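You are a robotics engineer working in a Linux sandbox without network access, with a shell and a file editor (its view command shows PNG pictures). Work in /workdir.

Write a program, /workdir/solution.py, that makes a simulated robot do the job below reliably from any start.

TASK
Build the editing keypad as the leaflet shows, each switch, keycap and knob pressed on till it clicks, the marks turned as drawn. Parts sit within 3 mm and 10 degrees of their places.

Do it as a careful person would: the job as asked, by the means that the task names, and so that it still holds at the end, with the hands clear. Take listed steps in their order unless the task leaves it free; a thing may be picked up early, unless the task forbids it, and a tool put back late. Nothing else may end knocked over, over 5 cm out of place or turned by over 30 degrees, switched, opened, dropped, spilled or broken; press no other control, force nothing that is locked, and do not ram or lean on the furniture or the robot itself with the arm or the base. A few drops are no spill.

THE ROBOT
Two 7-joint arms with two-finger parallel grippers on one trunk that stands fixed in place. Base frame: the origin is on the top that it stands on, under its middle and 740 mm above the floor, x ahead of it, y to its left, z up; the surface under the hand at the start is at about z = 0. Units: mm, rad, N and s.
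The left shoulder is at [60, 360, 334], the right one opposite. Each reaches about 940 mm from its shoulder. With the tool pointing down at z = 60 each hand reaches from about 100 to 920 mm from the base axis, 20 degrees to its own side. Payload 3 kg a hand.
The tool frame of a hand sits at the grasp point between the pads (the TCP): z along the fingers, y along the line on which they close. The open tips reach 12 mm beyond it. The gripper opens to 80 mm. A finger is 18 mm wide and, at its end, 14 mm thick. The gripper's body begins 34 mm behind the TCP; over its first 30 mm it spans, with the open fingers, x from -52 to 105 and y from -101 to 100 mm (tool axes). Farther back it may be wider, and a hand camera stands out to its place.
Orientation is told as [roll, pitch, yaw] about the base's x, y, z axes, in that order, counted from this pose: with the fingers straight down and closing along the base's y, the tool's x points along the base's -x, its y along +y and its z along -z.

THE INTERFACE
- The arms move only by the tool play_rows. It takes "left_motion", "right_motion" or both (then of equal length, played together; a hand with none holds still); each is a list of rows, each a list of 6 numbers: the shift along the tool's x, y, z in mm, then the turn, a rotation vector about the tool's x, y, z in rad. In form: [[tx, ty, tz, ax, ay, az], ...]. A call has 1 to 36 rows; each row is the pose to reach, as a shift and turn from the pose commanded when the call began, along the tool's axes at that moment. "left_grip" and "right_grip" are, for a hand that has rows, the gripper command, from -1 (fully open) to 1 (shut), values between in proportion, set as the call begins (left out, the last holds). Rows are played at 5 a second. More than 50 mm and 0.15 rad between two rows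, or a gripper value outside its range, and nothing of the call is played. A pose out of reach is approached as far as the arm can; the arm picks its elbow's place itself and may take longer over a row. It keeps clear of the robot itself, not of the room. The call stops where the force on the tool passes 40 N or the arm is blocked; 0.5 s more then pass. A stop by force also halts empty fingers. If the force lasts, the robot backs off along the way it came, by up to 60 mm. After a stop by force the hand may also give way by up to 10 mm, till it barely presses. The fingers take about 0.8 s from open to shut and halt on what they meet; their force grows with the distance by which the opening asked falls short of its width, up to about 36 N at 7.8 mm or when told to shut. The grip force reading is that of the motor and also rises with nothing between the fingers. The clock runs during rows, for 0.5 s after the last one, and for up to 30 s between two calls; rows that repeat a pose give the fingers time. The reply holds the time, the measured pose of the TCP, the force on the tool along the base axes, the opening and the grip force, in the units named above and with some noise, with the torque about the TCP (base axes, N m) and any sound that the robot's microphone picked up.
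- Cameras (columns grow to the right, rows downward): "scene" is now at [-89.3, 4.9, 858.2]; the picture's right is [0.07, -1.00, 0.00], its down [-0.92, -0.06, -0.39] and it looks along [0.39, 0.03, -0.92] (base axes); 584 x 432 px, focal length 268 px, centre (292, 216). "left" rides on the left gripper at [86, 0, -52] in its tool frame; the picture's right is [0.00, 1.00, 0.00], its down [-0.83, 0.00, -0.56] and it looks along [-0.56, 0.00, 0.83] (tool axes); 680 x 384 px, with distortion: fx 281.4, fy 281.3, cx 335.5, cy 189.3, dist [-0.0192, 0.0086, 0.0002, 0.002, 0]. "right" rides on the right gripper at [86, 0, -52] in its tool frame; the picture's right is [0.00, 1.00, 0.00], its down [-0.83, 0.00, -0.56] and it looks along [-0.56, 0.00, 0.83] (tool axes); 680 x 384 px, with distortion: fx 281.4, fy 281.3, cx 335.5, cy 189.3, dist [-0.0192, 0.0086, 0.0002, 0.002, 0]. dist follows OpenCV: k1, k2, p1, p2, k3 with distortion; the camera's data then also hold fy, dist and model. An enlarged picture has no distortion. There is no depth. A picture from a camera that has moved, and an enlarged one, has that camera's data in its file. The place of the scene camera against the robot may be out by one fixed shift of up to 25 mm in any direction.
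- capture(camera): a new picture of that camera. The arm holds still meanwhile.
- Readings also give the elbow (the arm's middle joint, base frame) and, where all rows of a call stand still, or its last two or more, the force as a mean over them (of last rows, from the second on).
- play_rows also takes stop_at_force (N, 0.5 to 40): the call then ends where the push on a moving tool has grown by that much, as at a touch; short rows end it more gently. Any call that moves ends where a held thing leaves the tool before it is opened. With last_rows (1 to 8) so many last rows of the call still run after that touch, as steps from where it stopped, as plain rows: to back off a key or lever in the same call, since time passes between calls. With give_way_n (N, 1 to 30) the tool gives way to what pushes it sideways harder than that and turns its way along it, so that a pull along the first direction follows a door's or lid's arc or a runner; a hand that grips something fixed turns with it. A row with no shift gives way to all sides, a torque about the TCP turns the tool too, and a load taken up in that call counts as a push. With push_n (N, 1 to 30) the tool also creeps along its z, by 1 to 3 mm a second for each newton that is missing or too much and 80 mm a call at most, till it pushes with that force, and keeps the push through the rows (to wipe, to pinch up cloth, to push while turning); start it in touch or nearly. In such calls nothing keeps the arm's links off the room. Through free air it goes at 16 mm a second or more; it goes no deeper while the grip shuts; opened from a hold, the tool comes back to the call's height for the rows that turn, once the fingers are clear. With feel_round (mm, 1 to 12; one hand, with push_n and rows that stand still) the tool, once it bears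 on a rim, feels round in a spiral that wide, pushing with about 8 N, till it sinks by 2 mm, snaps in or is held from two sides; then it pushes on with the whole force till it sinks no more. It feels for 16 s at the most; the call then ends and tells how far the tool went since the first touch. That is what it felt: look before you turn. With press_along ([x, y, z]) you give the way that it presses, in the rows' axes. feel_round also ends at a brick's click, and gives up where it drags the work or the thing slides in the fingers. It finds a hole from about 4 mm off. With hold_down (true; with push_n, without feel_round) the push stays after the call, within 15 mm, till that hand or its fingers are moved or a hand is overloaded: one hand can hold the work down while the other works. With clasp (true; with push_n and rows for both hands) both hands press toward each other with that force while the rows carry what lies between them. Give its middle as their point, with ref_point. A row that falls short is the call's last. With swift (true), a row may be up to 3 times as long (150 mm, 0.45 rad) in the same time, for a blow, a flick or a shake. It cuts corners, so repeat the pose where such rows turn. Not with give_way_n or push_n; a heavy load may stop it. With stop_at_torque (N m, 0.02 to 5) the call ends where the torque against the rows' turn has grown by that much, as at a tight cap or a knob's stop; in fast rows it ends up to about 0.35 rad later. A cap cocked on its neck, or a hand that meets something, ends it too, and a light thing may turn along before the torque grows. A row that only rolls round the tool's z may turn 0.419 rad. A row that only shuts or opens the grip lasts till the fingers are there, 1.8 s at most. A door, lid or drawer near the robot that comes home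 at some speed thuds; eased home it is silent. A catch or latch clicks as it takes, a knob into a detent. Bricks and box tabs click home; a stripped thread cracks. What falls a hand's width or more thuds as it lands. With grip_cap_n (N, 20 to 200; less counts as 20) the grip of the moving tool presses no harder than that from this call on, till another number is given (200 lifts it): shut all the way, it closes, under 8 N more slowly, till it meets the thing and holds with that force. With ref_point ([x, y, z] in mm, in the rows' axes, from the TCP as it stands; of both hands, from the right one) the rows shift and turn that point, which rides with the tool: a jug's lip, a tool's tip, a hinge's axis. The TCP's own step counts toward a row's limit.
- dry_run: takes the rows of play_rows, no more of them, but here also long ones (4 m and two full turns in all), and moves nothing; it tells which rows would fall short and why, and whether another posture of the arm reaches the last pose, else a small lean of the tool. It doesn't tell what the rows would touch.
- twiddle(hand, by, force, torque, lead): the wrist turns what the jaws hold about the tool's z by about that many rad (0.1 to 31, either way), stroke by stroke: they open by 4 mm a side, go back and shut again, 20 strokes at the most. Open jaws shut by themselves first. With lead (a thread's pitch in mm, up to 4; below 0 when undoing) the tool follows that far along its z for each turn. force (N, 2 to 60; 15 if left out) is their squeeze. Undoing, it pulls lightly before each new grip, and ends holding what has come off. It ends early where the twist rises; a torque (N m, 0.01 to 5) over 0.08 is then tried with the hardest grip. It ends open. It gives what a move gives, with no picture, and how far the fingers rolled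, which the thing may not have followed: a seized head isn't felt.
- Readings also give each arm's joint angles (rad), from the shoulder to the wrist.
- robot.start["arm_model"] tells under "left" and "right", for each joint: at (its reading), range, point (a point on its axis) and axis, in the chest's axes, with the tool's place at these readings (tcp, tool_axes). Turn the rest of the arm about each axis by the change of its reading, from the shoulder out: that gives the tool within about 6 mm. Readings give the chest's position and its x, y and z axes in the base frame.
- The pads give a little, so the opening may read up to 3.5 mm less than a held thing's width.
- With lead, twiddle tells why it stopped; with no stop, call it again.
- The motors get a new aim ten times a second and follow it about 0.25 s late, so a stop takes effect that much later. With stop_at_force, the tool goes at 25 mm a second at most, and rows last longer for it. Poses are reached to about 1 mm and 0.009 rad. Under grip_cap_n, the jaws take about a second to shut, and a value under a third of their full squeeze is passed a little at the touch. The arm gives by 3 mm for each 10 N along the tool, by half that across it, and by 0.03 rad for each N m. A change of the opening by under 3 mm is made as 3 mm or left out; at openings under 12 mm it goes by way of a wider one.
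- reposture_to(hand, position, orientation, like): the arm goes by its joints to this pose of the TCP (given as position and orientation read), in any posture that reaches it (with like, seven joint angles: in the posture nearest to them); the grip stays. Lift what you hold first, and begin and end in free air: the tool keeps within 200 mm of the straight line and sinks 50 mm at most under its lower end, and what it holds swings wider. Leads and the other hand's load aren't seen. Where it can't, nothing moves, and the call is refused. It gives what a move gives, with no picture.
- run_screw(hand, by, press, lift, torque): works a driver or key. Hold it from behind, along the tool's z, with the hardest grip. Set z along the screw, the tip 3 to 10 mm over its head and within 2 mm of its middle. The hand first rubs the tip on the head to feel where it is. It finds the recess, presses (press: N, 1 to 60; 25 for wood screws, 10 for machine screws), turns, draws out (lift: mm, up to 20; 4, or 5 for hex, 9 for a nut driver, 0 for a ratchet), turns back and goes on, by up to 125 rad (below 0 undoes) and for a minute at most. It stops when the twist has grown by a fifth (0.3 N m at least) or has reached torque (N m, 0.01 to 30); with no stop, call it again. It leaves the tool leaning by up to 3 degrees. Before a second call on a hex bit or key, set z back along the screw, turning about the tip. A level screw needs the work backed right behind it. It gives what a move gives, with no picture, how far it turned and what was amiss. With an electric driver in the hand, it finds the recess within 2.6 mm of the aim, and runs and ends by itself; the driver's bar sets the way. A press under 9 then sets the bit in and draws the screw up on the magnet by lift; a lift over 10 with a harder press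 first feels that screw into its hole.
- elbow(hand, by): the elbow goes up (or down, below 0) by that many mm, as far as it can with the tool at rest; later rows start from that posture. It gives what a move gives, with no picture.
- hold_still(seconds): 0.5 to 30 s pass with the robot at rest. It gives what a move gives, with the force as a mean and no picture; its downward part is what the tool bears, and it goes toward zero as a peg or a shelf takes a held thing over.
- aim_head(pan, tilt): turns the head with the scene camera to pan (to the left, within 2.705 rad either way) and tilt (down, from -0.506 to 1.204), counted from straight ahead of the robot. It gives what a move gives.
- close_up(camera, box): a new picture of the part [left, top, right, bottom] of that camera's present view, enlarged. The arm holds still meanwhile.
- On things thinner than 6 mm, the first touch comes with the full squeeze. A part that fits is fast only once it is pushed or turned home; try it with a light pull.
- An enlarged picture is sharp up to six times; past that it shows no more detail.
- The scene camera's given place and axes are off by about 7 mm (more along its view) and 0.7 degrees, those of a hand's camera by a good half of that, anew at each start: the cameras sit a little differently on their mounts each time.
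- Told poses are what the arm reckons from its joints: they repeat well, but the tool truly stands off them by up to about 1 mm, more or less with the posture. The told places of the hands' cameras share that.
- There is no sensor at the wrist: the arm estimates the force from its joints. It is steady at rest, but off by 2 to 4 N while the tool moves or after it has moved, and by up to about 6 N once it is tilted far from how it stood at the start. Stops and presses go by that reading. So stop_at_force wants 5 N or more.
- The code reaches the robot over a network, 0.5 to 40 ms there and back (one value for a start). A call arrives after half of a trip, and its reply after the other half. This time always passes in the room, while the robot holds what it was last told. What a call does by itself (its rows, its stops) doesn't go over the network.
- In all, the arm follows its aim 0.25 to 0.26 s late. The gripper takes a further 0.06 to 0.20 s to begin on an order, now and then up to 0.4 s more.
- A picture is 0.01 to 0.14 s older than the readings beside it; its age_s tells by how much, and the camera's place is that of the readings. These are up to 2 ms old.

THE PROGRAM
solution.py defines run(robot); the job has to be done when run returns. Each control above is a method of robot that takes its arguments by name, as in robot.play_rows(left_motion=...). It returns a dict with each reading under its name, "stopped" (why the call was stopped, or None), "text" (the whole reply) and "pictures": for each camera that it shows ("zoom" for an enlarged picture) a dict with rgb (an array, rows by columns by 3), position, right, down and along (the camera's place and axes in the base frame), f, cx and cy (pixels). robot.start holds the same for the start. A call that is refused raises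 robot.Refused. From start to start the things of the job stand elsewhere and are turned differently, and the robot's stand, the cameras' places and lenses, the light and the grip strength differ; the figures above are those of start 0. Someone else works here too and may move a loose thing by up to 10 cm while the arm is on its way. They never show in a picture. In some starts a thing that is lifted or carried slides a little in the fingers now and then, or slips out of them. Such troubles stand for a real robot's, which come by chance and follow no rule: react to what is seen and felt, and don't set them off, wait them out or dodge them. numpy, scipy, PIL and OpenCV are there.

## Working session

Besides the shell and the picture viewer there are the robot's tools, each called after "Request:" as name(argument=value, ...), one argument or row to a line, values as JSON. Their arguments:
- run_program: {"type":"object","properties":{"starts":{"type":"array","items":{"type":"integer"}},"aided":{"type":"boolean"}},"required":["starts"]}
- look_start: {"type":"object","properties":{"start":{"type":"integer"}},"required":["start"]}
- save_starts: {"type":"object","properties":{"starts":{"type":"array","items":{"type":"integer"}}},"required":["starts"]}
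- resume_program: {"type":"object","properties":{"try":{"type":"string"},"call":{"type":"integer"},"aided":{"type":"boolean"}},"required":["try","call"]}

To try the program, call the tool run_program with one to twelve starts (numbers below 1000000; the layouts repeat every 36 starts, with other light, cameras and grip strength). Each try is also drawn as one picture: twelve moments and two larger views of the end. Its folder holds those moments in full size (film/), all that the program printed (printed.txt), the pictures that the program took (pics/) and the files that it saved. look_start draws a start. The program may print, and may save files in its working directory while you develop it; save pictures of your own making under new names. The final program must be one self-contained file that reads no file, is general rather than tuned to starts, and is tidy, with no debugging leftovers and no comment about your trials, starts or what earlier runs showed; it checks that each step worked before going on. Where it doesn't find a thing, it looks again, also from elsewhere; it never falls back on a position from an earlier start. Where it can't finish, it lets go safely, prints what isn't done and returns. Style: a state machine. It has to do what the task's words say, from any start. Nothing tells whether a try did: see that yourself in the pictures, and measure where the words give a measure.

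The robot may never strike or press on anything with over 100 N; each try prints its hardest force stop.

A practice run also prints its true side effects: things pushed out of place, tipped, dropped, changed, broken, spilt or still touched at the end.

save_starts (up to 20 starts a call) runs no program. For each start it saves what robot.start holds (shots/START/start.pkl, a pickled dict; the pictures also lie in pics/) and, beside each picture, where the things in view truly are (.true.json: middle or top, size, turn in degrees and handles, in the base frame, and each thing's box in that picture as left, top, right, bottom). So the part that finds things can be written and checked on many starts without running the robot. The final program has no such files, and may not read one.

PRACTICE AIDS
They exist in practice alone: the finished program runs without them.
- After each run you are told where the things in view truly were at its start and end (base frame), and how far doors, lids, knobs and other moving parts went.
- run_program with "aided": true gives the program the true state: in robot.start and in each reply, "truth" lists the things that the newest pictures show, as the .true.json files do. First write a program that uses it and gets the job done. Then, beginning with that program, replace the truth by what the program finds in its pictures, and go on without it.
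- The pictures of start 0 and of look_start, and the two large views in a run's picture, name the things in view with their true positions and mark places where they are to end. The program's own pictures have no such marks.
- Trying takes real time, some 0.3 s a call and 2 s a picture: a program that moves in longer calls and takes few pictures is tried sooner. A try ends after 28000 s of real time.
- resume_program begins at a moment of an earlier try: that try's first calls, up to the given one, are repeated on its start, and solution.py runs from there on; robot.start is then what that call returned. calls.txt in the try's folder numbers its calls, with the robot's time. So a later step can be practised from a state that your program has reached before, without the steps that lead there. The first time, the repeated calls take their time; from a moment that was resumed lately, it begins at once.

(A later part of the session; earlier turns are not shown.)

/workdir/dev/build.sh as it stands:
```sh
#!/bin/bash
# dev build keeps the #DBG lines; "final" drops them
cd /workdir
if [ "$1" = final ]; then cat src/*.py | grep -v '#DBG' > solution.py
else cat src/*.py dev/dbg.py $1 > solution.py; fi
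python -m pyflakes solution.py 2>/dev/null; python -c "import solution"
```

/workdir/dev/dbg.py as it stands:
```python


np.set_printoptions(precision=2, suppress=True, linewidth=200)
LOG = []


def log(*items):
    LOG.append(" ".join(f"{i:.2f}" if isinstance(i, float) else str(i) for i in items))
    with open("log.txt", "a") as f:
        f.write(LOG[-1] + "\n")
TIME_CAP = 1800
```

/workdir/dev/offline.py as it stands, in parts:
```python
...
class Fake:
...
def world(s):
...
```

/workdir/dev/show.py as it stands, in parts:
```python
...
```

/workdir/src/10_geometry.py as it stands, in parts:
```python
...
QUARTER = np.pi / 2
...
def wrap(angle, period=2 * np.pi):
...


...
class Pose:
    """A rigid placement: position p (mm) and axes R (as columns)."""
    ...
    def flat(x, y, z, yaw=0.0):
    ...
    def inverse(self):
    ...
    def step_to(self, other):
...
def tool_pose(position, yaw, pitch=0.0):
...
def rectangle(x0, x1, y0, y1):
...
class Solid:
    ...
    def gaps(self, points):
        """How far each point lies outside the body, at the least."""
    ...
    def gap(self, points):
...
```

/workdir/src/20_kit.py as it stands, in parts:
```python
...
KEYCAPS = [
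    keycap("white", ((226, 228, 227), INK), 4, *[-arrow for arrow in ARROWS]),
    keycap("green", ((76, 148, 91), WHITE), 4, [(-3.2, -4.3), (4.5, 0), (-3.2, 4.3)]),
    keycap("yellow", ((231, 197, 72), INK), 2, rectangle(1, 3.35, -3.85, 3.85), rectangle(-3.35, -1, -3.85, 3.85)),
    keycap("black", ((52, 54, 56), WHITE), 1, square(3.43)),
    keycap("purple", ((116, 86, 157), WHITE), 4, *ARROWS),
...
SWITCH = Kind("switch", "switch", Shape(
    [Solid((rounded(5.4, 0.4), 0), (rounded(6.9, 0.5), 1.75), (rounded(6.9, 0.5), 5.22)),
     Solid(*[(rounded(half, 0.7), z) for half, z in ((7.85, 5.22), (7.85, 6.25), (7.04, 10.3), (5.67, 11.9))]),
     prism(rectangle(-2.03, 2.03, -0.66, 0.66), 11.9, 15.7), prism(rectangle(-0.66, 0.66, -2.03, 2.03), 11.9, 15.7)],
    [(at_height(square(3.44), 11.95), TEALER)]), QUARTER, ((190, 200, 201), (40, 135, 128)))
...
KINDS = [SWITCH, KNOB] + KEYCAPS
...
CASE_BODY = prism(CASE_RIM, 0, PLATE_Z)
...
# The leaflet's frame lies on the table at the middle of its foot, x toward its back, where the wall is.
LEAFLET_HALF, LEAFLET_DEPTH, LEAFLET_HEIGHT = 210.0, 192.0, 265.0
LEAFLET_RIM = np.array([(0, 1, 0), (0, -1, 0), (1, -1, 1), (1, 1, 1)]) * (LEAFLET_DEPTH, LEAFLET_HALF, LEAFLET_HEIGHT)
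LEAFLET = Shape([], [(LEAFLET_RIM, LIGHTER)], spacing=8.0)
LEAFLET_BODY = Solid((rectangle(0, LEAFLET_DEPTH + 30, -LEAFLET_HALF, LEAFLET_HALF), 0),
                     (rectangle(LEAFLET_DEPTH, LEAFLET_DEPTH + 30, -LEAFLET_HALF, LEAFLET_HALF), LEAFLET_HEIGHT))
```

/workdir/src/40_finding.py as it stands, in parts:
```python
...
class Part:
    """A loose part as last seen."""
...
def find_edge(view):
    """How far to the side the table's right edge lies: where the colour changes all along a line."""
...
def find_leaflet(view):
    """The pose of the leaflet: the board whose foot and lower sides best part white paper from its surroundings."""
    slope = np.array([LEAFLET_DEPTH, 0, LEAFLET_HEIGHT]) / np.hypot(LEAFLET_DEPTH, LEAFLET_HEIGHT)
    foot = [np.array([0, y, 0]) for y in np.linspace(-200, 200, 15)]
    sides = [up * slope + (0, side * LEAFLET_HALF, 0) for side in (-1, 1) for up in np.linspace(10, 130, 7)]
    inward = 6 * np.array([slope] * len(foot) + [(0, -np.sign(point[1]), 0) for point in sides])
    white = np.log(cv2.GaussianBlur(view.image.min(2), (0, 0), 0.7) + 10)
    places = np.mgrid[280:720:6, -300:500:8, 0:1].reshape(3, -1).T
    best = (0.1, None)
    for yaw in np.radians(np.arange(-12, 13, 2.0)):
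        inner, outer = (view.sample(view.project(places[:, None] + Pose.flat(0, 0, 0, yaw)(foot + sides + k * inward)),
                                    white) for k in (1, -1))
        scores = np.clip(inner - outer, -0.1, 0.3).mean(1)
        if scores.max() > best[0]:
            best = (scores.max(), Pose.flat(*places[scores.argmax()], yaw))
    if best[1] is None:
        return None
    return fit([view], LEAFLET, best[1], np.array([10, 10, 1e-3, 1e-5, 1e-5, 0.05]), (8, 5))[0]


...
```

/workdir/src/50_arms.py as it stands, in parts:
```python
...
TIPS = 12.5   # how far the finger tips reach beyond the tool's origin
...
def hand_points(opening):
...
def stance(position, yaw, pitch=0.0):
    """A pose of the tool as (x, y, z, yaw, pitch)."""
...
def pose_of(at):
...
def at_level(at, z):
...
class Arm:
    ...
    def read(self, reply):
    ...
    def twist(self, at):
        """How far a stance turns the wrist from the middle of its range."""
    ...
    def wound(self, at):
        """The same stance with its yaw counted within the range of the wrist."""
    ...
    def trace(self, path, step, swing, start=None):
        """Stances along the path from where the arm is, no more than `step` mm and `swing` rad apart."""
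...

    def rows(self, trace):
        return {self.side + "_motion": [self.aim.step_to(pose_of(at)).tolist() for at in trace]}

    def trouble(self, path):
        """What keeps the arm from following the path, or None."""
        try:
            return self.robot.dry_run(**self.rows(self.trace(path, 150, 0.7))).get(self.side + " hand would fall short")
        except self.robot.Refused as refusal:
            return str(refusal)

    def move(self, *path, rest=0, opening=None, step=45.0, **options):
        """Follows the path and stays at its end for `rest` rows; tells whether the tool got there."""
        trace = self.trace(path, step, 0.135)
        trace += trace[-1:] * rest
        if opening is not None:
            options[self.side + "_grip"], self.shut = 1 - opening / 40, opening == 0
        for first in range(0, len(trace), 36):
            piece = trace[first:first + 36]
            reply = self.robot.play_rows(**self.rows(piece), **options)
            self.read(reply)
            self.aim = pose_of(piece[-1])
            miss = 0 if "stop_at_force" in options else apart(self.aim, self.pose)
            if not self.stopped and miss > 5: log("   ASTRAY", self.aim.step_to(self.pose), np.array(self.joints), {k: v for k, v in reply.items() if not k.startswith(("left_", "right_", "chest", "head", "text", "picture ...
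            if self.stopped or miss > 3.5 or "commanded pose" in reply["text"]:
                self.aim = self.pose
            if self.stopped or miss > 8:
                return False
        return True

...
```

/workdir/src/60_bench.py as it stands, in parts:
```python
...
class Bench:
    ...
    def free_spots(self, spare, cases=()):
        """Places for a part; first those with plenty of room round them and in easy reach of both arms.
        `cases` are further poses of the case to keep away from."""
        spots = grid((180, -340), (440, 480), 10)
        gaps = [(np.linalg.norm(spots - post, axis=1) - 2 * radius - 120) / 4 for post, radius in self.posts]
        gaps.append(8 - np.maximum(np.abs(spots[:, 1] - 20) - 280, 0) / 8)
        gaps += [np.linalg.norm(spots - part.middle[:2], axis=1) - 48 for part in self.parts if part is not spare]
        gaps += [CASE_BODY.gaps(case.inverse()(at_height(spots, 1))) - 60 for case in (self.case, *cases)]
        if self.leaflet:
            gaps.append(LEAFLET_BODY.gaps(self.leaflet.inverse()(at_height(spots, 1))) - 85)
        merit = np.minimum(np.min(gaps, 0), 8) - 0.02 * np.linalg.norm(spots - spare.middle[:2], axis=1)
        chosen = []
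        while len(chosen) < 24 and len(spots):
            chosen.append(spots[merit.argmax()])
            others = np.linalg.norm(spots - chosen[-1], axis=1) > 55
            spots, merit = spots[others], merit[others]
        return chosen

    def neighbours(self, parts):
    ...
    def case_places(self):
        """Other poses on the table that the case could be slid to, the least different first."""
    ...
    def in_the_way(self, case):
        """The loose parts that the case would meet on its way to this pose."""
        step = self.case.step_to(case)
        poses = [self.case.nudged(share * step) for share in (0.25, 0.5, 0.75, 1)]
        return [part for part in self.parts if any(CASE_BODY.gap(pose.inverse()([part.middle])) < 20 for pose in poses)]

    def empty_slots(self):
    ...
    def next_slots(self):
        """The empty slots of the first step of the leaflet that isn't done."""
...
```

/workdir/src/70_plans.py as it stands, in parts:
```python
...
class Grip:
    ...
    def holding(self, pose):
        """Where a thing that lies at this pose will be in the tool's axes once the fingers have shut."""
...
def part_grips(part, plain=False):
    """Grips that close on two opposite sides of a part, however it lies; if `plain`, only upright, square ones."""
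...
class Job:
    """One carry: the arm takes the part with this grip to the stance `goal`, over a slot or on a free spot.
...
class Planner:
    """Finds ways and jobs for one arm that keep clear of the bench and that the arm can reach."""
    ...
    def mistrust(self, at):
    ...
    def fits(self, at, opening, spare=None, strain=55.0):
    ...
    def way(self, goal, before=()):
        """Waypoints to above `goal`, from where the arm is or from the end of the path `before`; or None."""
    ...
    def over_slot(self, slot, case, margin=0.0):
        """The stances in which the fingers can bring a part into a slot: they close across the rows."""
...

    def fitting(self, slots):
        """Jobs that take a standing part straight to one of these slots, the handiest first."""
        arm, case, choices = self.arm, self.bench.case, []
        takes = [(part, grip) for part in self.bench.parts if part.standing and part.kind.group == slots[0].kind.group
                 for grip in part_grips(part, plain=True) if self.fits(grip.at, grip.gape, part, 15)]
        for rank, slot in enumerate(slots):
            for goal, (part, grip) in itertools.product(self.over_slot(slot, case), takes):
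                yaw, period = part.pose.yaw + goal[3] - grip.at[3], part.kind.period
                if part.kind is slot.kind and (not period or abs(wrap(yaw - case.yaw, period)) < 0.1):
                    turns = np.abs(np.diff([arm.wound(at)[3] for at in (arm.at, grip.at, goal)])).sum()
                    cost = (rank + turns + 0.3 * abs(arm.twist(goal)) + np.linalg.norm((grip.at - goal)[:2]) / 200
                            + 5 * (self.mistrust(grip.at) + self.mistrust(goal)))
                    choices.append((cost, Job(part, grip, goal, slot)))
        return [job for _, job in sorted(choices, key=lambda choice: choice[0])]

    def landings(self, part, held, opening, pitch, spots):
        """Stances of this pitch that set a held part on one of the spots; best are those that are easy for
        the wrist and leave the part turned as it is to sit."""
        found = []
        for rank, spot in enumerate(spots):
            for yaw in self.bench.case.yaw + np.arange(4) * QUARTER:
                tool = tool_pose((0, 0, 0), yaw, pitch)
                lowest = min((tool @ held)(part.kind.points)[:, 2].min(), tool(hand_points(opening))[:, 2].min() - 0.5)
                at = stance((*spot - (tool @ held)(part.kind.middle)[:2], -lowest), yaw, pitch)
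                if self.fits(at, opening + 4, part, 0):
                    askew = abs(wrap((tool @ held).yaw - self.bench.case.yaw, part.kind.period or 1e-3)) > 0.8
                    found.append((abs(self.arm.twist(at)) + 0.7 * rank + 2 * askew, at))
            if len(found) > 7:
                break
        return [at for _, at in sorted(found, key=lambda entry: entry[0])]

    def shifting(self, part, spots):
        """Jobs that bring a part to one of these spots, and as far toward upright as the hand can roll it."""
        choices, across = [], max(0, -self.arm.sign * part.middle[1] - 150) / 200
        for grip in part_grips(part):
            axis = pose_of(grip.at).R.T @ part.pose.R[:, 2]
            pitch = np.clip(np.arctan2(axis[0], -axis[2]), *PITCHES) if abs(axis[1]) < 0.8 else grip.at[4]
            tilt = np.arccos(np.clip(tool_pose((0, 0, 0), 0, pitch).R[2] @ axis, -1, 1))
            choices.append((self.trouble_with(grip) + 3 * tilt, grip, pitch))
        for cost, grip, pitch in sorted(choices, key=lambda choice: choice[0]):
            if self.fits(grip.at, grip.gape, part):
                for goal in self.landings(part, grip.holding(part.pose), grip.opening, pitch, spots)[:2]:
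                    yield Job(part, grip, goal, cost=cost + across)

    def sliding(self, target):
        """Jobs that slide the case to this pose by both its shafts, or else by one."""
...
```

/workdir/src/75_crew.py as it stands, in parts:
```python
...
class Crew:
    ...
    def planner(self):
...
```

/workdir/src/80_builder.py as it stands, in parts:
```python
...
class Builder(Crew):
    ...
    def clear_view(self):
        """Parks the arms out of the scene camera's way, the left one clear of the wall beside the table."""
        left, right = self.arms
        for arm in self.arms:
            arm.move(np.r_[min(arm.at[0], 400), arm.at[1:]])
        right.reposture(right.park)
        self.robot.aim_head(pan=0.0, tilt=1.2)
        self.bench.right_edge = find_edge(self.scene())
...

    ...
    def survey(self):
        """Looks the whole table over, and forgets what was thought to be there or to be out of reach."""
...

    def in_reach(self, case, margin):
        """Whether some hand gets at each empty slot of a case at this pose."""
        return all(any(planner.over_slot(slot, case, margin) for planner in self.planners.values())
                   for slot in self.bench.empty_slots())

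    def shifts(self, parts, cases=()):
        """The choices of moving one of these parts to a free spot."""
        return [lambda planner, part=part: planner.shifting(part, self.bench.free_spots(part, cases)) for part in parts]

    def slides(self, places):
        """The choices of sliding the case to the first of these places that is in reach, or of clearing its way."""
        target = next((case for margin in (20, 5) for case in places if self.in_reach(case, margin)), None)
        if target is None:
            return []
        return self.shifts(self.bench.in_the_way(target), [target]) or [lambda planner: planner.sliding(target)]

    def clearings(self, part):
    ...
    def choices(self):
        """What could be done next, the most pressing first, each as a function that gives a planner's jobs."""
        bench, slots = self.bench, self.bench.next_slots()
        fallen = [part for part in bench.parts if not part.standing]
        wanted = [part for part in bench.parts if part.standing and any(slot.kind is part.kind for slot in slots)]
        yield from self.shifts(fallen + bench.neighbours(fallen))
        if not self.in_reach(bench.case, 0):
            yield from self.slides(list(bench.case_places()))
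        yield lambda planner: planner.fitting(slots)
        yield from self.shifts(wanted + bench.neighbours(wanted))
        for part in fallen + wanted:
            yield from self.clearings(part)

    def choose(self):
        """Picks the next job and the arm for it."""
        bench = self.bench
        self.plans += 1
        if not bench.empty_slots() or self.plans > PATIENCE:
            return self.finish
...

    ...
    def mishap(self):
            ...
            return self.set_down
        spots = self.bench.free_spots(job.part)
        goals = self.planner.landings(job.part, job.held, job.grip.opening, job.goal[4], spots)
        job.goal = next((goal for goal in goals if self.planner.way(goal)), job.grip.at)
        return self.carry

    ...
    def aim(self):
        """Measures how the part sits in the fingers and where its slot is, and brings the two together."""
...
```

View /workdir/runs/033_start119/film.png

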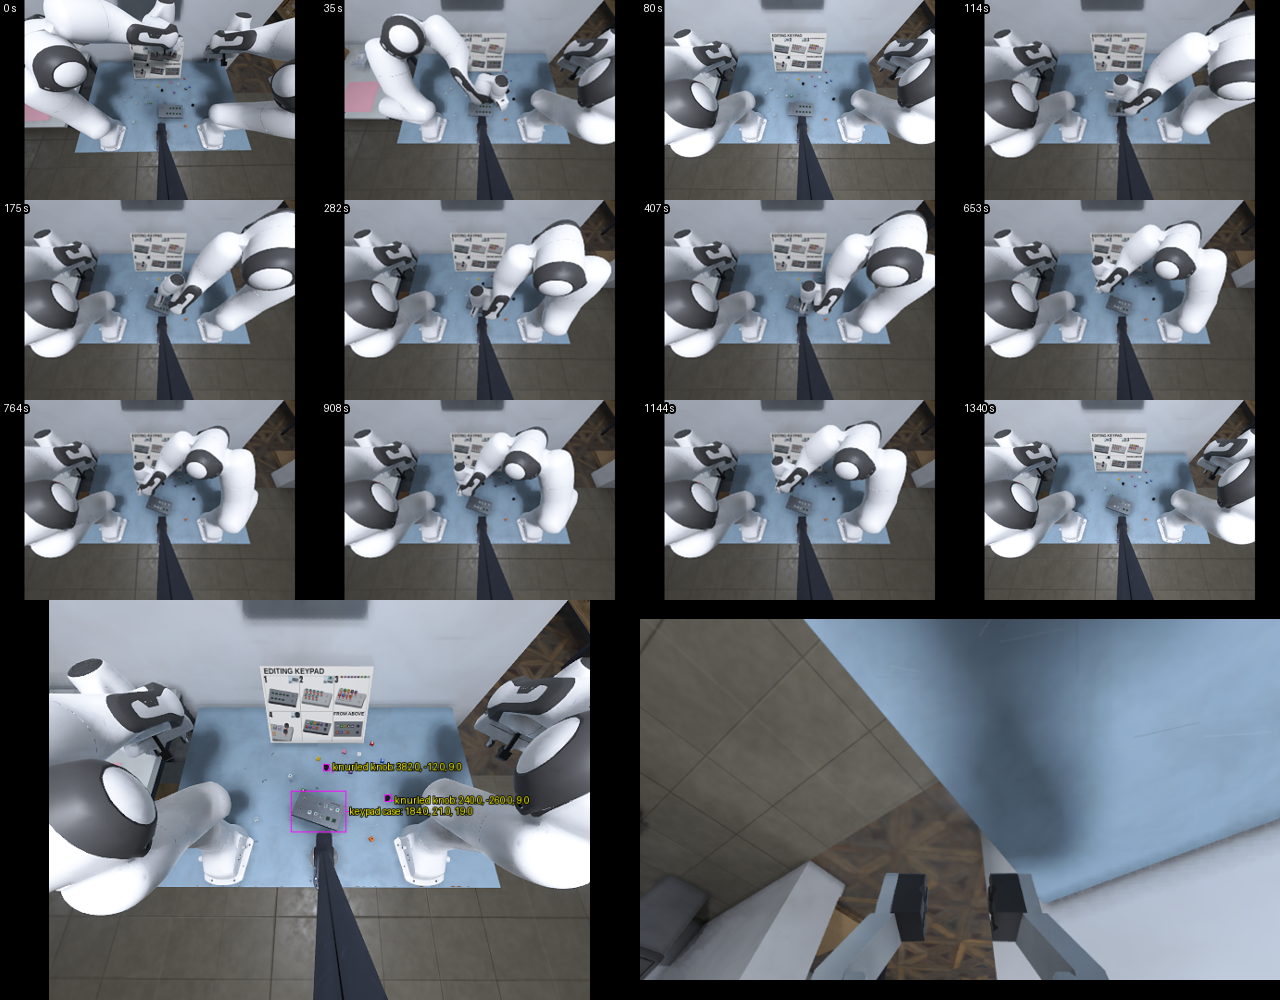

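```bash
cd /workdir && python dev/show.py 033_start119 0 130 210 | grep -v "^ case\|^ odd\|creep\|agreed" | cut -c1-210 | head -24; echo ...; python dev/show.py 033_start119 440 575 210 | grep " x \|JOB\|ASTRAY\|fix" | head; echo; python dev/show.py 033_start156 850 1000 210 | grep " x \|JOB\|ASTRAY\|fix\|stuck" | head -20
```

```text
clear_view 0.00
find_case 7.30
 fix left 2 [0. 0. 0.] [0. 0. 0.] [177.75 -49.44 0. ] 88.73 0.00 False
 fix left 1 [0. 0. 0.] [0. 0. 0.] [177.75 -49.44 0. ] 88.73 0.00 False
 fix left 3 [ 3.12 0.7 -6.07] [ 0.3 0.03 -0.07] [148.78 9.34 -0.12] 87.46 0.04 True
 fix left 5 [ 3.15 0.78 -5.99] [ 0.35 -0.02 0.06] [149.06 9.28 -0.13] 87.32 0.03 True
 x left [193.33 -93.33 170. -4.08 0.15] 1 row 5, 6, 7 (row 5: the arm would meet the robot's body; short by 6.0 mm and 1.274 rad; another posture of the arm reaches the last pose)
find_case 80.10
 scene -626.00 [-12.55 1.98 4.22] [-0.18 -0.2 0.06] leaflet [514.86 30.65 -0. ] 0.30
survey 94.10
 parts [('orang', 73, -183), ('knob', 239, -260), ('switc', 110, 212), ('switc', 151, 265), ('black', 397, -221), ('switc', 307, -191), ('green', 268, 84), ('knob', 382, -13), ('purpl', 363, -118), ('switc', 27
choose 94.10
 fix right 6 [-0.4 1.69 0.41] [-0.13 -0.12 0.09] [149.05 8.61 -0.28] 87.29 0.02 True
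 fix right 6 [-0.39 1.69 0.41] [-0.13 -0.12 0.09] [149.05 8.61 -0.28] 87.28 0.02 True
 JOB right case [153.23 75.74 41.5 1.52 0. ] -> None [188.56 91.06 41.11 1.67 0. ] 1
slide 126.00
 gripped -0.20 49.80
 . right 141.00 stopped in row 9 (right hand): the held thing left the tool; the commanded pose is now the measured one None [187.7 90.7 42.9] [2.2 0.5 2.6] 5.80
...
 JOB right switch [337.4 264.07 15.8 1.95 0. ] -> switch 9 [207.1 14.99 39.52 1.22 0. ] 1
 JOB right switch [111.78 206.37 15.4 1.73 -0.3 ] -> None [337.84 134.09 15.4 1.22 -0.3 ] 1
 JOB right switch [340.18 139.04 13.3 2.8 0. ] -> None [340. 140. 13.3 1.22 0. ] 1
 JOB right switch [341.8 139.7 13.3 1.22 0. ] -> None [340. 140. 13.3 1.22 0. ] 1

 JOB right red keycap [ 257.77 -130.35 13.3 0.82 0. ] -> red keycap [235.25 221.09 48.12 0.93 0. ] 1
 JOB right blue keycap [280.35 30.57 13.3 1.21 0. ] -> blue keycap [220.18 201.32 48.03 0.93 0. ] 1
 x right [255.32 175.04 48.1 -2.2 0. ] 1 row 9, 10 (row 9: the arm would meet the robot's body; short by 6.0 mm and 0.716 rad; another posture of the arm reaches the last pose)
 JOB right green keycap [272.76 -65.67 13.3 4.03 0. ] -> green keycap [255.32 175.04 48.1 0.94 0. ] 1
 x right [330. 0. 200. 0. 0.] 1 row 5, 6, 7 (row 5: joint 2, 7 at its end (1 is at the shoulder); short by 7.0 mm and 1.466 rad; another posture of the arm reaches the last pose)
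 JOB right green keycap [260.05 -33.84 13.3 1.94 0. ] -> green keycap [255.04 174.62 48.07 0.94 0. ] 1
 JOB right white keycap [ 396.58 -143.14 13.3 1.37 0. ] -> None [ 400. -160. 13.3 0.94 0. ] 1
 JOB right white keycap [ 398.67 -160.06 13.3 0.93 0. ] -> None [ 400. -160. 13.3 0.94 0. ] 1
 JOB right white keycap [ 399.27 -159.31 13.3 0.94 0. ] -> None [ 400. -160. 13.3 0.94 0. ] 1
```

```bash
cd /workdir && grep -n "parts \[" runs/033_start119/log.txt | cut -c1-700 | head -2; python dev/show.py 033_start119 126 175 210 | grep -v "creep" | cut -c1-210 | head -20; cat > /tmp/t.py <<'EOF'
import time
exec(open('/workdir/dev/offline.py').read())
b,tc=world(11); B=b.bench; B.right_edge=-626.; B.daring=2
B.case=Pose.flat(184,21,0,np.radians(70))
for s in B.slots[2:9]: s.filled=True
B.parts=[p for p in B.parts if p.kind is not SWITCH]+[Part(SWITCH,Pose.flat(340,140,0,2.78),1),Part(SWITCH,Pose.flat(150,266,0,.4),1)]
t=time.time(); print(b.in_reach(B.case,0)); pl=list(B.case_places()); print(len(pl),time.time()-t)
for m in (20,5,0):
    c=[c for c in pl if b.in_reach(c,m)]; print(m,len(c),[(k.p[:2].round(),round(k.yaw,2)) for k in c[:3]],time.time()-t)
    if c:
        print([p.middle.round() for p in B.in_the_way(c[0])],[len(list(P.sliding(c[0]))) for P in b.planners.values()])
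EOF
python /tmp/t.py
```

```text
37:    parts [('orang', 73, -183), ('knob', 239, -260), ('switc', 110, 212), ('switc', 151, 265), ('black', 397, -221), ('switc', 307, -191), ('green', 268, 84), ('knob', 382, -13), ('purpl', 363, -118), ('switc', 272, 124), ('switc', 281, -36), ('switc', 269, 201), ('switc', 337, 264), ('switc', 292, 299), ('red k', 506, -222), ('blue ', 416, -260), ('white', 450, -159), ('yello', 428, 20), ('pink ', 464, -94), ('switc', 434, 132)] []
slide 126.00
 case [149.16 8.7 -0.51] 87.25 [ 0.11 0.09 -0.23]
 gripped -0.20 49.80
 . right 141.00 stopped in row 9 (right hand): the held thing left the tool; the commanded pose is now the measured one None [187.7 90.7 42.9] [2.2 0.5 2.6] 5.80
 case [184.67 20.42 -0.57] 69.93 [-8.76 -3.69 -0.29]
choose 154.20
 case [184.44 20.43 -0.31] 70.05 [-0.23 0.01 0.26]
 case [184.21 20.69 -0.09] 70.06 [-0.23 0.26 0.21]
 case [184.17 20.6 -0.66] 69.97 [-0.03 -0.09 -0.57]
 case [184.49 20.07 -0.38] 69.90 [ 0.31 -0.53 0.28]
 case [184.34 20.45 -0.12] 69.81 [-0.15 0.38 0.26]
 case [184.07 20.54 -0.47] 69.93 [-0.27 0.09 -0.34]
 agreed [0.98, 1.0, 0.92, 0.96, 0.85, 0.97]
 fix right 6 [-0.13 1.91 0.44] [-0.07 -0.21 0.32] [184.26 20.54 -0.33] 69.72 0.02 True
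 case [184.32 20.44 -0.29] 69.81 [ 0.06 -0.09 0.03]
 case [184.26 20.74 -0.08] 69.82 [-0.06 0.29 0.21]
 case [184.32 20.59 -0.72] 69.73 [ 0.06 -0.15 -0.64]
 case [184.28 20.31 -0.2 ] 69.69 [-0.04 -0.27 0.52]
 case [184.31 20.35 -0.11] 69.56 [0.03 0.04 0.08]
 case [184.09 20.48 -0.45] 69.69 [-0.23 0.12 -0.34]
False
951 0.1824359893798828
20 464 [(array([214.,   6.]), 1.22), (array([199.,  21.]), 1.52), (array([214.,  21.]), 1.37)] 6.239013195037842
[array([268.,  86.,   5.])] [174, 245]
5 560 [(array([199.,  21.]), 1.22), (array([199.,  21.]), 1.37), (array([199.,   6.]), 1.22)] 15.036421298980713
[array([268.,  86.,   5.])] [174, 245]
0 587 [(array([184.,  21.]), 1.37), (array([199.,  21.]), 1.22), (array([184.,   6.]), 1.37)] 24.36721444129944
[array([268.,  86.,   5.])] [171, 230]
```

```bash
cd /workdir && python - <<'EOF'
import sys
sys.path.insert(0,'dev'); from ed import sub
# leaflet
sub('20_','''LEAFLET_HALF, LEAFLET_DEPTH, LEAFLET_HEIGHT = 210.0, 192.0, 265.0
LEAFLET_RIM = np.array([(0, 1, 0), (0, -1, 0), (1, -1, 1), (1, 1, 1)]) * (LEAFLET_DEPTH, LEAFLET_HALF, LEAFLET_HEIGHT)''',
'''LEAFLET_HALF, LEAFLET_LEAN, LEAFLET_DEPTH, LEAFLET_HEIGHT = 210.0, 152.0, 192.0, 265.0
LEAFLET_RIM = np.array([(0, 1, 0), (0, -1, 0), (1, -1, 1), (1, 1, 1)]) * (LEAFLET_LEAN, LEAFLET_HALF, LEAFLET_HEIGHT)''')
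sub('20_','''                     (rectangle(LEAFLET_DEPTH, LEAFLET_DEPTH + 30,''','''                     (rectangle(LEAFLET_LEAN, LEAFLET_DEPTH + 30,''')
sub('40_','''np.array([LEAFLET_DEPTH, 0, LEAFLET_HEIGHT]) / np.hypot(LEAFLET_DEPTH, LEAFLET_HEIGHT)''','''np.array([LEAFLET_LEAN, 0, LEAFLET_HEIGHT]) / np.hypot(LEAFLET_LEAN, LEAFLET_HEIGHT)''')
sub('80_','''        """Parks the arms out of the scene camera's way, the left one clear of the wall beside the table."""
        left, right = self.arms
        for arm in self.arms:
            arm.move(np.r_[min(arm.at[0], 400), arm.at[1:]])
''','''        """Draws the hands back over the leaflet's top and parks them out of the scene camera's way,
        the left one clear of the wall beside the table."""
        left, right = self.arms
        for arm in self.arms:
            arm.move(at_level(arm.at, max(arm.at[2], LEAFLET_HEIGHT + TIPS + 17)), rest=1, step=5, stop_at_force=10)
            arm.move(np.r_[min(arm.at[0], 380), arm.at[1:]], rest=1)
''')
# moves
sub('50_','''    def rows(self, trace):
        return {self.side + "_motion": [self.aim.step_to(pose_of(at)).tolist() for at in trace]}
''','''    def rows(self, trace, swing):
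        """The rows that play a trace. If the tool has been knocked askew, they first turn it back by easy steps."""
        steps = [self.aim.step_to(pose_of(at)) for at in trace]
        shares = np.linspace(0, 1, 2 + int(np.linalg.norm(steps[0][3:]) / (swing + 0.01)))[1:-1]
        return {self.side + "_motion": [step.tolist() for step in (*np.outer(shares, steps[0]), *steps)]}
''')
sub('50_','''            return self.robot.dry_run(**self.rows(self.trace(path, 150, 0.7))).get(self.side + " hand would fall short")
''','''            reply = self.robot.dry_run(**self.rows(self.trace(path, 150, 0.7), 0.7))
''')
sub('50_','''            return str(refusal)
''','''            return str(refusal)
        return reply.get(self.side + " hand would fall short")
''')
sub('50_','''        for first in range(0, len(trace), 36):
            piece = trace[first:first + 36]
            reply = self.robot.play_rows(**self.rows(piece), **options)
''','''        for first in range(0, len(trace), 32):
            piece = trace[first:first + 32]
            reply = self.robot.play_rows(**self.rows(piece, 0.135), **options)
''')
# planning
sub('70_','''    def fitting(self, slots):
        """Jobs that take a standing part straight to one of these slots, the handiest first."""
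        arm, case, choices = self.arm, self.bench.case, []
        takes = [(part, grip) for part in self.bench.parts if part.standing and part.kind.group == slots[0].kind.group
                 for grip in part_grips(part, plain=True) if self.fits(grip.at, grip.gape, part, 15)]
        for rank, slot in enumerate(slots):
            for goal, (part, grip) in itertools.product(self.over_slot(slot, case), takes):
                yaw, period = part.pose.yaw + goal[3] - grip.at[3], part.kind.period
                if part.kind is slot.kind and (not period or abs(wrap(yaw - case.yaw, period)) < 0.1):
                    turns = np.abs(np.diff([arm.wound(at)[3] for at in (arm.at, grip.at, goal)])).sum()
                    cost = (rank + turns + 0.3 * abs(arm.twist(goal)) + np.linalg.norm((grip.at - goal)[:2]) / 200
                            + 5 * (self.mistrust(grip.at) + self.mistrust(goal)))
                    choices.append((cost, Job(part, grip, goal, slot)))
        return [job for _, job in sorted(choices, key=lambda choice: choice[0])]

    def landings(self, part, held, opening, pitch, spots):
        """Stances of this pitch that set a held part on one of the spots; best are those that are easy for
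        the wrist and leave the part turned as it is to sit."""
        found = []
        for rank, spot in enumerate(spots):
            for yaw in self.bench.case.yaw + np.arange(4) * QUARTER:
                tool = tool_pose((0, 0, 0), yaw, pitch)
                lowest = min((tool @ held)(part.kind.points)[:, 2].min(), tool(hand_points(opening))[:, 2].min() - 0.5)
                at = stance((*spot - (tool @ held)(part.kind.middle)[:2], -lowest), yaw, pitch)
                if self.fits(at, opening + 4, part, 0):
                    askew = abs(wrap((tool @ held).yaw - self.bench.case.yaw, part.kind.period or 1e-3)) > 0.8
                    found.append((abs(self.arm.twist(at)) + 0.7 * rank + 2 * askew, at))
            if len(found) > 7:
                break
        return [at for _, at in sorted(found, key=lambda entry: entry[0])]

    def shifting(self, part, spots):
        """Jobs that bring a part to one of these spots, and as far toward upright as the hand can roll it."""
''','''    def takes(self, part, spare):
        """The upright, square grips with which the hand gets at a standing part."""
        return (grip for grip in part_grips(part, plain=True) if self.fits(grip.at, grip.gape, spare, 15))

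    def placings(self, part, slots, spare):
        """Jobs that take a standing part straight to one of these slots."""
        case, period = self.bench.case, part.kind.period
        for grip, slot in itertools.product(self.takes(part, spare), slots):
            for goal in self.over_slot(slot, case) if slot.kind is part.kind else ():
                if not period or abs(wrap(part.pose.yaw + goal[3] - grip.at[3] - case.yaw, period)) < 0.1:
                    yield Job(part, grip, goal, slot)

    def fitting(self, parts, slots):
        """The placings of all these parts, the handiest first."""
        def effort(job):
            arm, take, goal = self.arm, job.grip.at, job.goal
            turns = np.abs(np.diff([arm.wound(at)[3] for at in (arm.at, take, goal)])).sum()
            return (slots.index(job.slot) + turns + 0.3 * abs(arm.twist(goal)) + np.linalg.norm((take - goal)[:2]) / 200
                    + 5 * (self.mistrust(take) + self.mistrust(goal)))

        return sorted((job for part in parts for job in self.placings(part, slots, part)), key=effort)

    def landings(self, part, held, opening, pitch, spots, drawback):
        """Stances of this pitch that set a held part on one of the spots, the best first.
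        `drawback` tells how bad it is to leave the part at a pose."""
        found = []
        for rank, spot in enumerate(spots):
            for yaw in self.bench.case.yaw + np.arange(4) * QUARTER:
                tool = tool_pose((0, 0, 0), yaw, pitch)
                lowest = min((tool @ held)(part.kind.points)[:, 2].min(), tool(hand_points(opening))[:, 2].min() - 0.5)
                at = stance((*spot - (tool @ held)(part.kind.middle)[:2], -lowest), yaw, pitch)
                if self.fits(at, opening + 4, part, 0):
                    found.append((abs(self.arm.twist(at)) + 0.7 * rank + drawback(pose_of(at) @ held), at))
            if sum(cost < 0.7 * rank + 2 for cost, _ in found) > 3:
                break
        return [at for cost, at in sorted(found, key=lambda entry: entry[0]) if cost < np.inf]

    def shifting(self, part, spots, drawback):
        """Jobs that bring a part to one of these spots, and as far toward upright as the hand can roll it."""
''')
sub('70_','''        for cost, grip, pitch in sorted(choices, key=lambda choice: choice[0]):
            if self.fits(grip.at, grip.gape, part):
                for goal in self.landings(part, grip.holding(part.pose), grip.opening, pitch, spots)[:2]:
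                    yield Job(part, grip, goal, cost=cost + across)
''','''        choices.sort(key=lambda choice: choice[0])
        possible = ((cost, grip, pitch) for cost, grip, pitch in choices if self.fits(grip.at, grip.gape, part))
        for cost, grip, pitch in itertools.islice(possible, 60):
            for goal in self.landings(part, grip.holding(part.pose), grip.opening, pitch, spots, drawback)[:2]:
                yield Job(part, grip, goal, cost=cost + across)
''')
sub('60_','''        gaps += [np.linalg.norm(spots - part.middle[:2], axis=1) - 48 for part in self.parts if part is not spare]
''','''        gaps += [np.linalg.norm(spots - part.middle[:2], axis=1) - 48 for part in self.parts + [spare]]
''')
sub('60_','''        return [part for part in self.parts if any(CASE_BODY.gap(pose.inverse()([part.middle])) < 20 for pose in poses)]
''','''        middles = np.reshape([part.middle for part in self.parts], (-1, 3))
        now, *later = (CASE_BODY.gaps(pose.inverse()(middles)) for pose in [self.case] + poses)
        return list(itertools.compress(self.parts, np.min(later, 0) < np.minimum(now - 1, 20)))
''')
sub('80_','''    def in_reach(self, case, margin):
        """Whether some hand gets at each empty slot of a case at this pose."""
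        return all(any(planner.over_slot(slot, case, margin) for planner in self.planners.values())
                   for slot in self.bench.empty_slots())

    def shifts(self, parts, cases=()):
        """The choices of moving one of these parts to a free spot."""
        return [lambda planner, part=part: planner.shifting(part, self.bench.free_spots(part, cases)) for part in parts]

    def slides(self, places):
        """The choices of sliding the case to the first of these places that is in reach, or of clearing its way."""
        target = next((case for margin in (20, 5) for case in places if self.in_reach(case, margin)), None)
        if target is None:
            return []
        return self.shifts(self.bench.in_the_way(target), [target]) or [lambda planner: planner.sliding(target)]
''','''    def in_reach(self, slots, case, margin=0.0):
        """Whether some hand gets at each of these slots of a case at this pose."""
        return all(any(planner.over_slot(slot, case, margin) for planner in self.planners.values()) for slot in slots)

    def steps_left(self, part, pose):
        """How many shifts a part at this pose needs before it can be fitted: none if a hand can take it straight
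        to its slot, one if a hand can take it squarely at all, else two."""
        moved, planners = Part(part.kind, pose, part.score), self.planners.values()
        if not moved.standing or not any(any(planner.takes(moved, part)) for planner in planners):
            return 2
        return 0 if any(any(planner.placings(moved, self.bench.empty_slots(), part)) for planner in planners) else 1

    def drawback(self, part, bound=3):
        """A function that tells how bad it is to leave a part at a pose; with `bound` steps left, it won't do."""
        @functools.lru_cache(None)
        def standing_at(x, y, yaw):
            steps = self.steps_left(part, Pose.flat(x, y, 0, yaw))
            return 6 * steps if steps < bound else np.inf

        return lambda pose: standing_at(*pose.p[:2].round(), round(pose.yaw, 1)) if pose.R[2, 2] > 0.98 else 0

    def shifts(self, parts, cases=(), to_fit=False):
        """The choices of moving one of these parts to a free spot; if that is `to_fit` it, to a better one."""
        for part in parts:
            drawback = self.drawback(part, max(1, self.steps_left(part, part.pose)) if to_fit else 3)
            yield functools.partial(Planner.shifting, part=part, spots=self.bench.free_spots(part, cases),
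                                    drawback=drawback)

    def slides(self, places):
        """The choices of sliding the case to one of these places that is in reach, or of clearing its way."""
        bench = self.bench
        for margin in (20, 5):
            targets = (case for case in places if self.in_reach(bench.empty_slots(), case, margin))
            for target in sorted(itertools.islice(targets, 10), key=lambda case: len(bench.in_the_way(case))):
                if bench.in_the_way(target):
                    yield from self.shifts(bench.in_the_way(target), [target])
                else:
                    yield functools.partial(Planner.sliding, target=target)
''')
sub('80_','''        bench, slots = self.bench, self.bench.next_slots()
''','''        bench = self.bench
        slots = [slot for slot in bench.next_slots() if self.in_reach([slot], bench.case)]
''')
sub('80_','''        if not self.in_reach(bench.case, 0):
            yield from self.slides(list(bench.case_places()))
        yield lambda planner: planner.fitting(slots)
        yield from self.shifts(wanted + bench.neighbours(wanted))
''','''        if not self.in_reach(bench.empty_slots(), bench.case):
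            yield from self.slides(list(bench.case_places()))
        yield functools.partial(Planner.fitting, parts=wanted, slots=slots)
        yield from self.shifts(wanted, to_fit=True)
        yield from self.shifts(bench.neighbours(wanted))
''')
sub('80_','''        spots = self.bench.free_spots(job.part)
        goals = self.planner.landings(job.part, job.held, job.grip.opening, job.goal[4], spots)
''','''        spots, drawback = self.bench.free_spots(job.part), self.drawback(job.part)
        goals = self.planner.landings(job.part, job.held, job.grip.opening, job.goal[4], spots, drawback)
''')
EOF
grep -n -A22 "^class Part" src/40_finding.py; dev/build.sh
```

```text
9:class Part:
10-    """A loose part as last seen."""
11-
12-    def __init__(self, kind, pose, score):
13-        self.kind, self.pose, self.score = kind, pose, score
14-        self.middle, self.bottom = pose(kind.middle), pose(kind.points)[:, 2].min()
15-        self.standing = bool(pose.R[2, 2] > 0.98 and self.bottom < 3)  # upright on the table
16-
17-
18-class MarkBank:
19-    """The marks of all kinds at all turns, as small pictures to compare with."""
20-
21-    DENSITY, HALF, LEVEL = 1.5, 10, 11.0
22-
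23-    def __init__(self):
24-        size = 2 * self.HALF + 1
25-        self.window = np.hypot(*(np.mgrid[:size, :size] - self.HALF)) <= 6.2 * self.DENSITY
26-        self.entries = [(kind, yaw) for kind in KINDS if kind.shape.marks
27-                        for yaw in np.arange(0, kind.period - 0.01, np.radians(10))]
28-        masks = []
29-        for kind, yaw in self.entries:
30-            mask = np.zeros((8 * size, 8 * size), np.uint8)
31-            for outline, _ in kind.shape.marks:
```

```bash
cd /workdir && cat > /tmp/t.py <<'EOF'
import time
exec(open('/workdir/dev/offline.py').read())
def first(b,n=1):
    t=time.time(); k=0
    for ch in b.choices():
        js=[(a.side,j) for a in b.arms for j in itertools.islice(ch(b.planners[a]),1)]
        if js:
            for s,j in js: print('  ',s,j.part.kind.name if j.part else 'case',j.grip.at.round(1),'->',j.slot and j.slot.name,j.goal.round(1),round(j.cost,1),round(time.time()-t,1))
            k+=1
            if k>=n: return
    print('   nothing',time.time()-t)
b,tc=world(11); B=b.bench; B.right_edge=-626.; B.daring=2
B.case=Pose.flat(184,21,0,np.radians(70))
for s in B.slots[2:9]: s.filled=True
B.parts=[p for p in B.parts if p.kind is not SWITCH and 'green' not in p.kind.name]+[Part(SWITCH,Pose.flat(340,140,0,2.78),1),Part(SWITCH,Pose.flat(150,266,0,.4),1),Part(KEYCAPS[1],Pose.flat(275,84,0,1.),1)]
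first(b,2)
b,tc=world(12); B=b.bench; B.right_edge=-478.; B.daring=2
B.case=Pose.flat(210,149,0,np.radians(-126))
for s in B.slots[:18]: s.filled=s.name.split()[0] not in('white','purple','pink','orange')
pl=[('purpl', 186, -162,115), ('pink', 36, -117,-104), ('orang', 5, 90,42), ('white', 399, -160,-37), ('knob', 348, 190,0), ('knob', 295, 235,0)]
B.parts=[Part(next(k for k in KINDS if k.name.startswith(n)),Pose.flat(x,y,0,np.radians(a)),1) for n,x,y,a in pl]
first(b,4)
EOF
python /tmp/t.py
```

```text
   left case [207.9  83.9  41.5   4.4   0. ] -> None [203.3  88.1  41.5  -1.6   0. ] 0.0 0.5
   right case [207.9  83.9  41.5   1.2   0. ] -> None [203.3  88.1  41.5   1.5   0. ] 0.0 0.5
   left case [207.9  83.9  41.5   4.4   0. ] -> None [203.3  73.1  41.5  -1.6   0. ] 0.0 0.5
   right case [207.9  83.9  41.5   1.2   0. ] -> None [203.3  73.1  41.5   1.5   0. ] 0.0 0.5
   right white keycap [ 399.  -160.    13.3    2.5    0. ] -> white keycap [269.2 194.7  48.2   0.9   0. ] 0.0 0.0
   left purple keycap [ 186.  -162.    13.3    3.6    0. ] -> None [260.  -70.   13.3  -2.2   0. ] 0.1 0.8
   right purple keycap [ 189.2 -160.5   15.4    3.6   -0.3] -> None [262.8 -72.   15.4   2.5  -0.3] 0.4 0.8
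   left pink keycap [  39.4 -117.8   15.4   -3.4   -0.3] -> None [252.  -57.2  15.4  -2.2  -0.3] 0.4 1.6
   right pink keycap [  35.4 -117.    15.8   -0.     0.8] -> None [249.6 -60.5  15.8   0.9   0.8] 1.3 1.6
   left orange keycap [ 5.5 89.6 15.8  2.5  0.8] -> None [260.4  10.5  15.8  -2.2   0.8] 2.1 2.7
   right orange keycap [ 5.9 90.8 16.1  3.9 -0.5] -> None [261.    9.3  16.1   2.5  -0.5] 0.7 2.7
```

```bash
cd /workdir && cat > /tmp/t.py <<'EOF'
import time
exec(open('/workdir/dev/offline.py').read())
for s in range(20):
    try: b,tc=world(s)
    except Exception as e: print(s,'-',e); continue
    B=b.bench; B.daring=2; V,T=survey(s); B.right_edge=find_edge(V[0])
    t=[t for t in T if 'leaflet' in t['name']]
    if t:
        t=t[0]; P=Pose.flat(*t['centre'][:2],0,np.radians(t['yaw']+90))@Pose((-96.5,0,0)); err=(B.leaflet.p-P.p)[:2].round(); B.leaflet=P
    else: err=None
    out=[]
    for p in B.parts:
        if LEAFLET_BODY.gap(B.leaflet.inverse()([p.middle]))<70:
            g=[next((g for g in sorted(part_grips(p),key=P_.trouble_with) if P_.fits(g.at,g.gape,p)),None) for P_ in b.planners.values()]
            if all(x is None or x.awkwardness>0.05 for x in g): out.append((p.kind.name[:4],*map(int,p.middle[:2]),[x and round(float(x.awkwardness),1) for x in g]))
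    print(s,err,out)
EOF
python /tmp/t.py
```

```text
0 [  8. -17.] []
1 [20. -1.] [('blac', 497, -252, [1.6, 0.4]), ('purp', 445, 66, [0.4, 0.4])]
2 [15.  7.] []
3 [-16. -12.] [('swit', 482, 411, [0.4, None])]
4 [-17.   3.] []
5 [ 18. -13.] []
6 [ 1. -9.] []
7 [21. -1.] [('gree', 538, -72, [0.4, 0.4]), ('swit', 462, 165, [0.7, 0.7])]
8 [-1. -5.] [('oran', 470, -5, [0.2, 0.2])]
9 [-16.   5.] [('pink', 503, -205, [0.4, 0.4])]
10 [-16.   8.] []
11 None []
12 [-1. 25.] []
13 [ 6. -9.] [('swit', 415, 253, [0.4, 0.4])]
14 [-30.   0.] []
15 [-9.  3.] [('red ', 417, -150, [0.2, 0.2]), ('knob', 441, 280, [0.4, 0.4])]
16 None []
17 [-25.  12.] []
18 [9. 2.] []
19 [20.  3.] []
```

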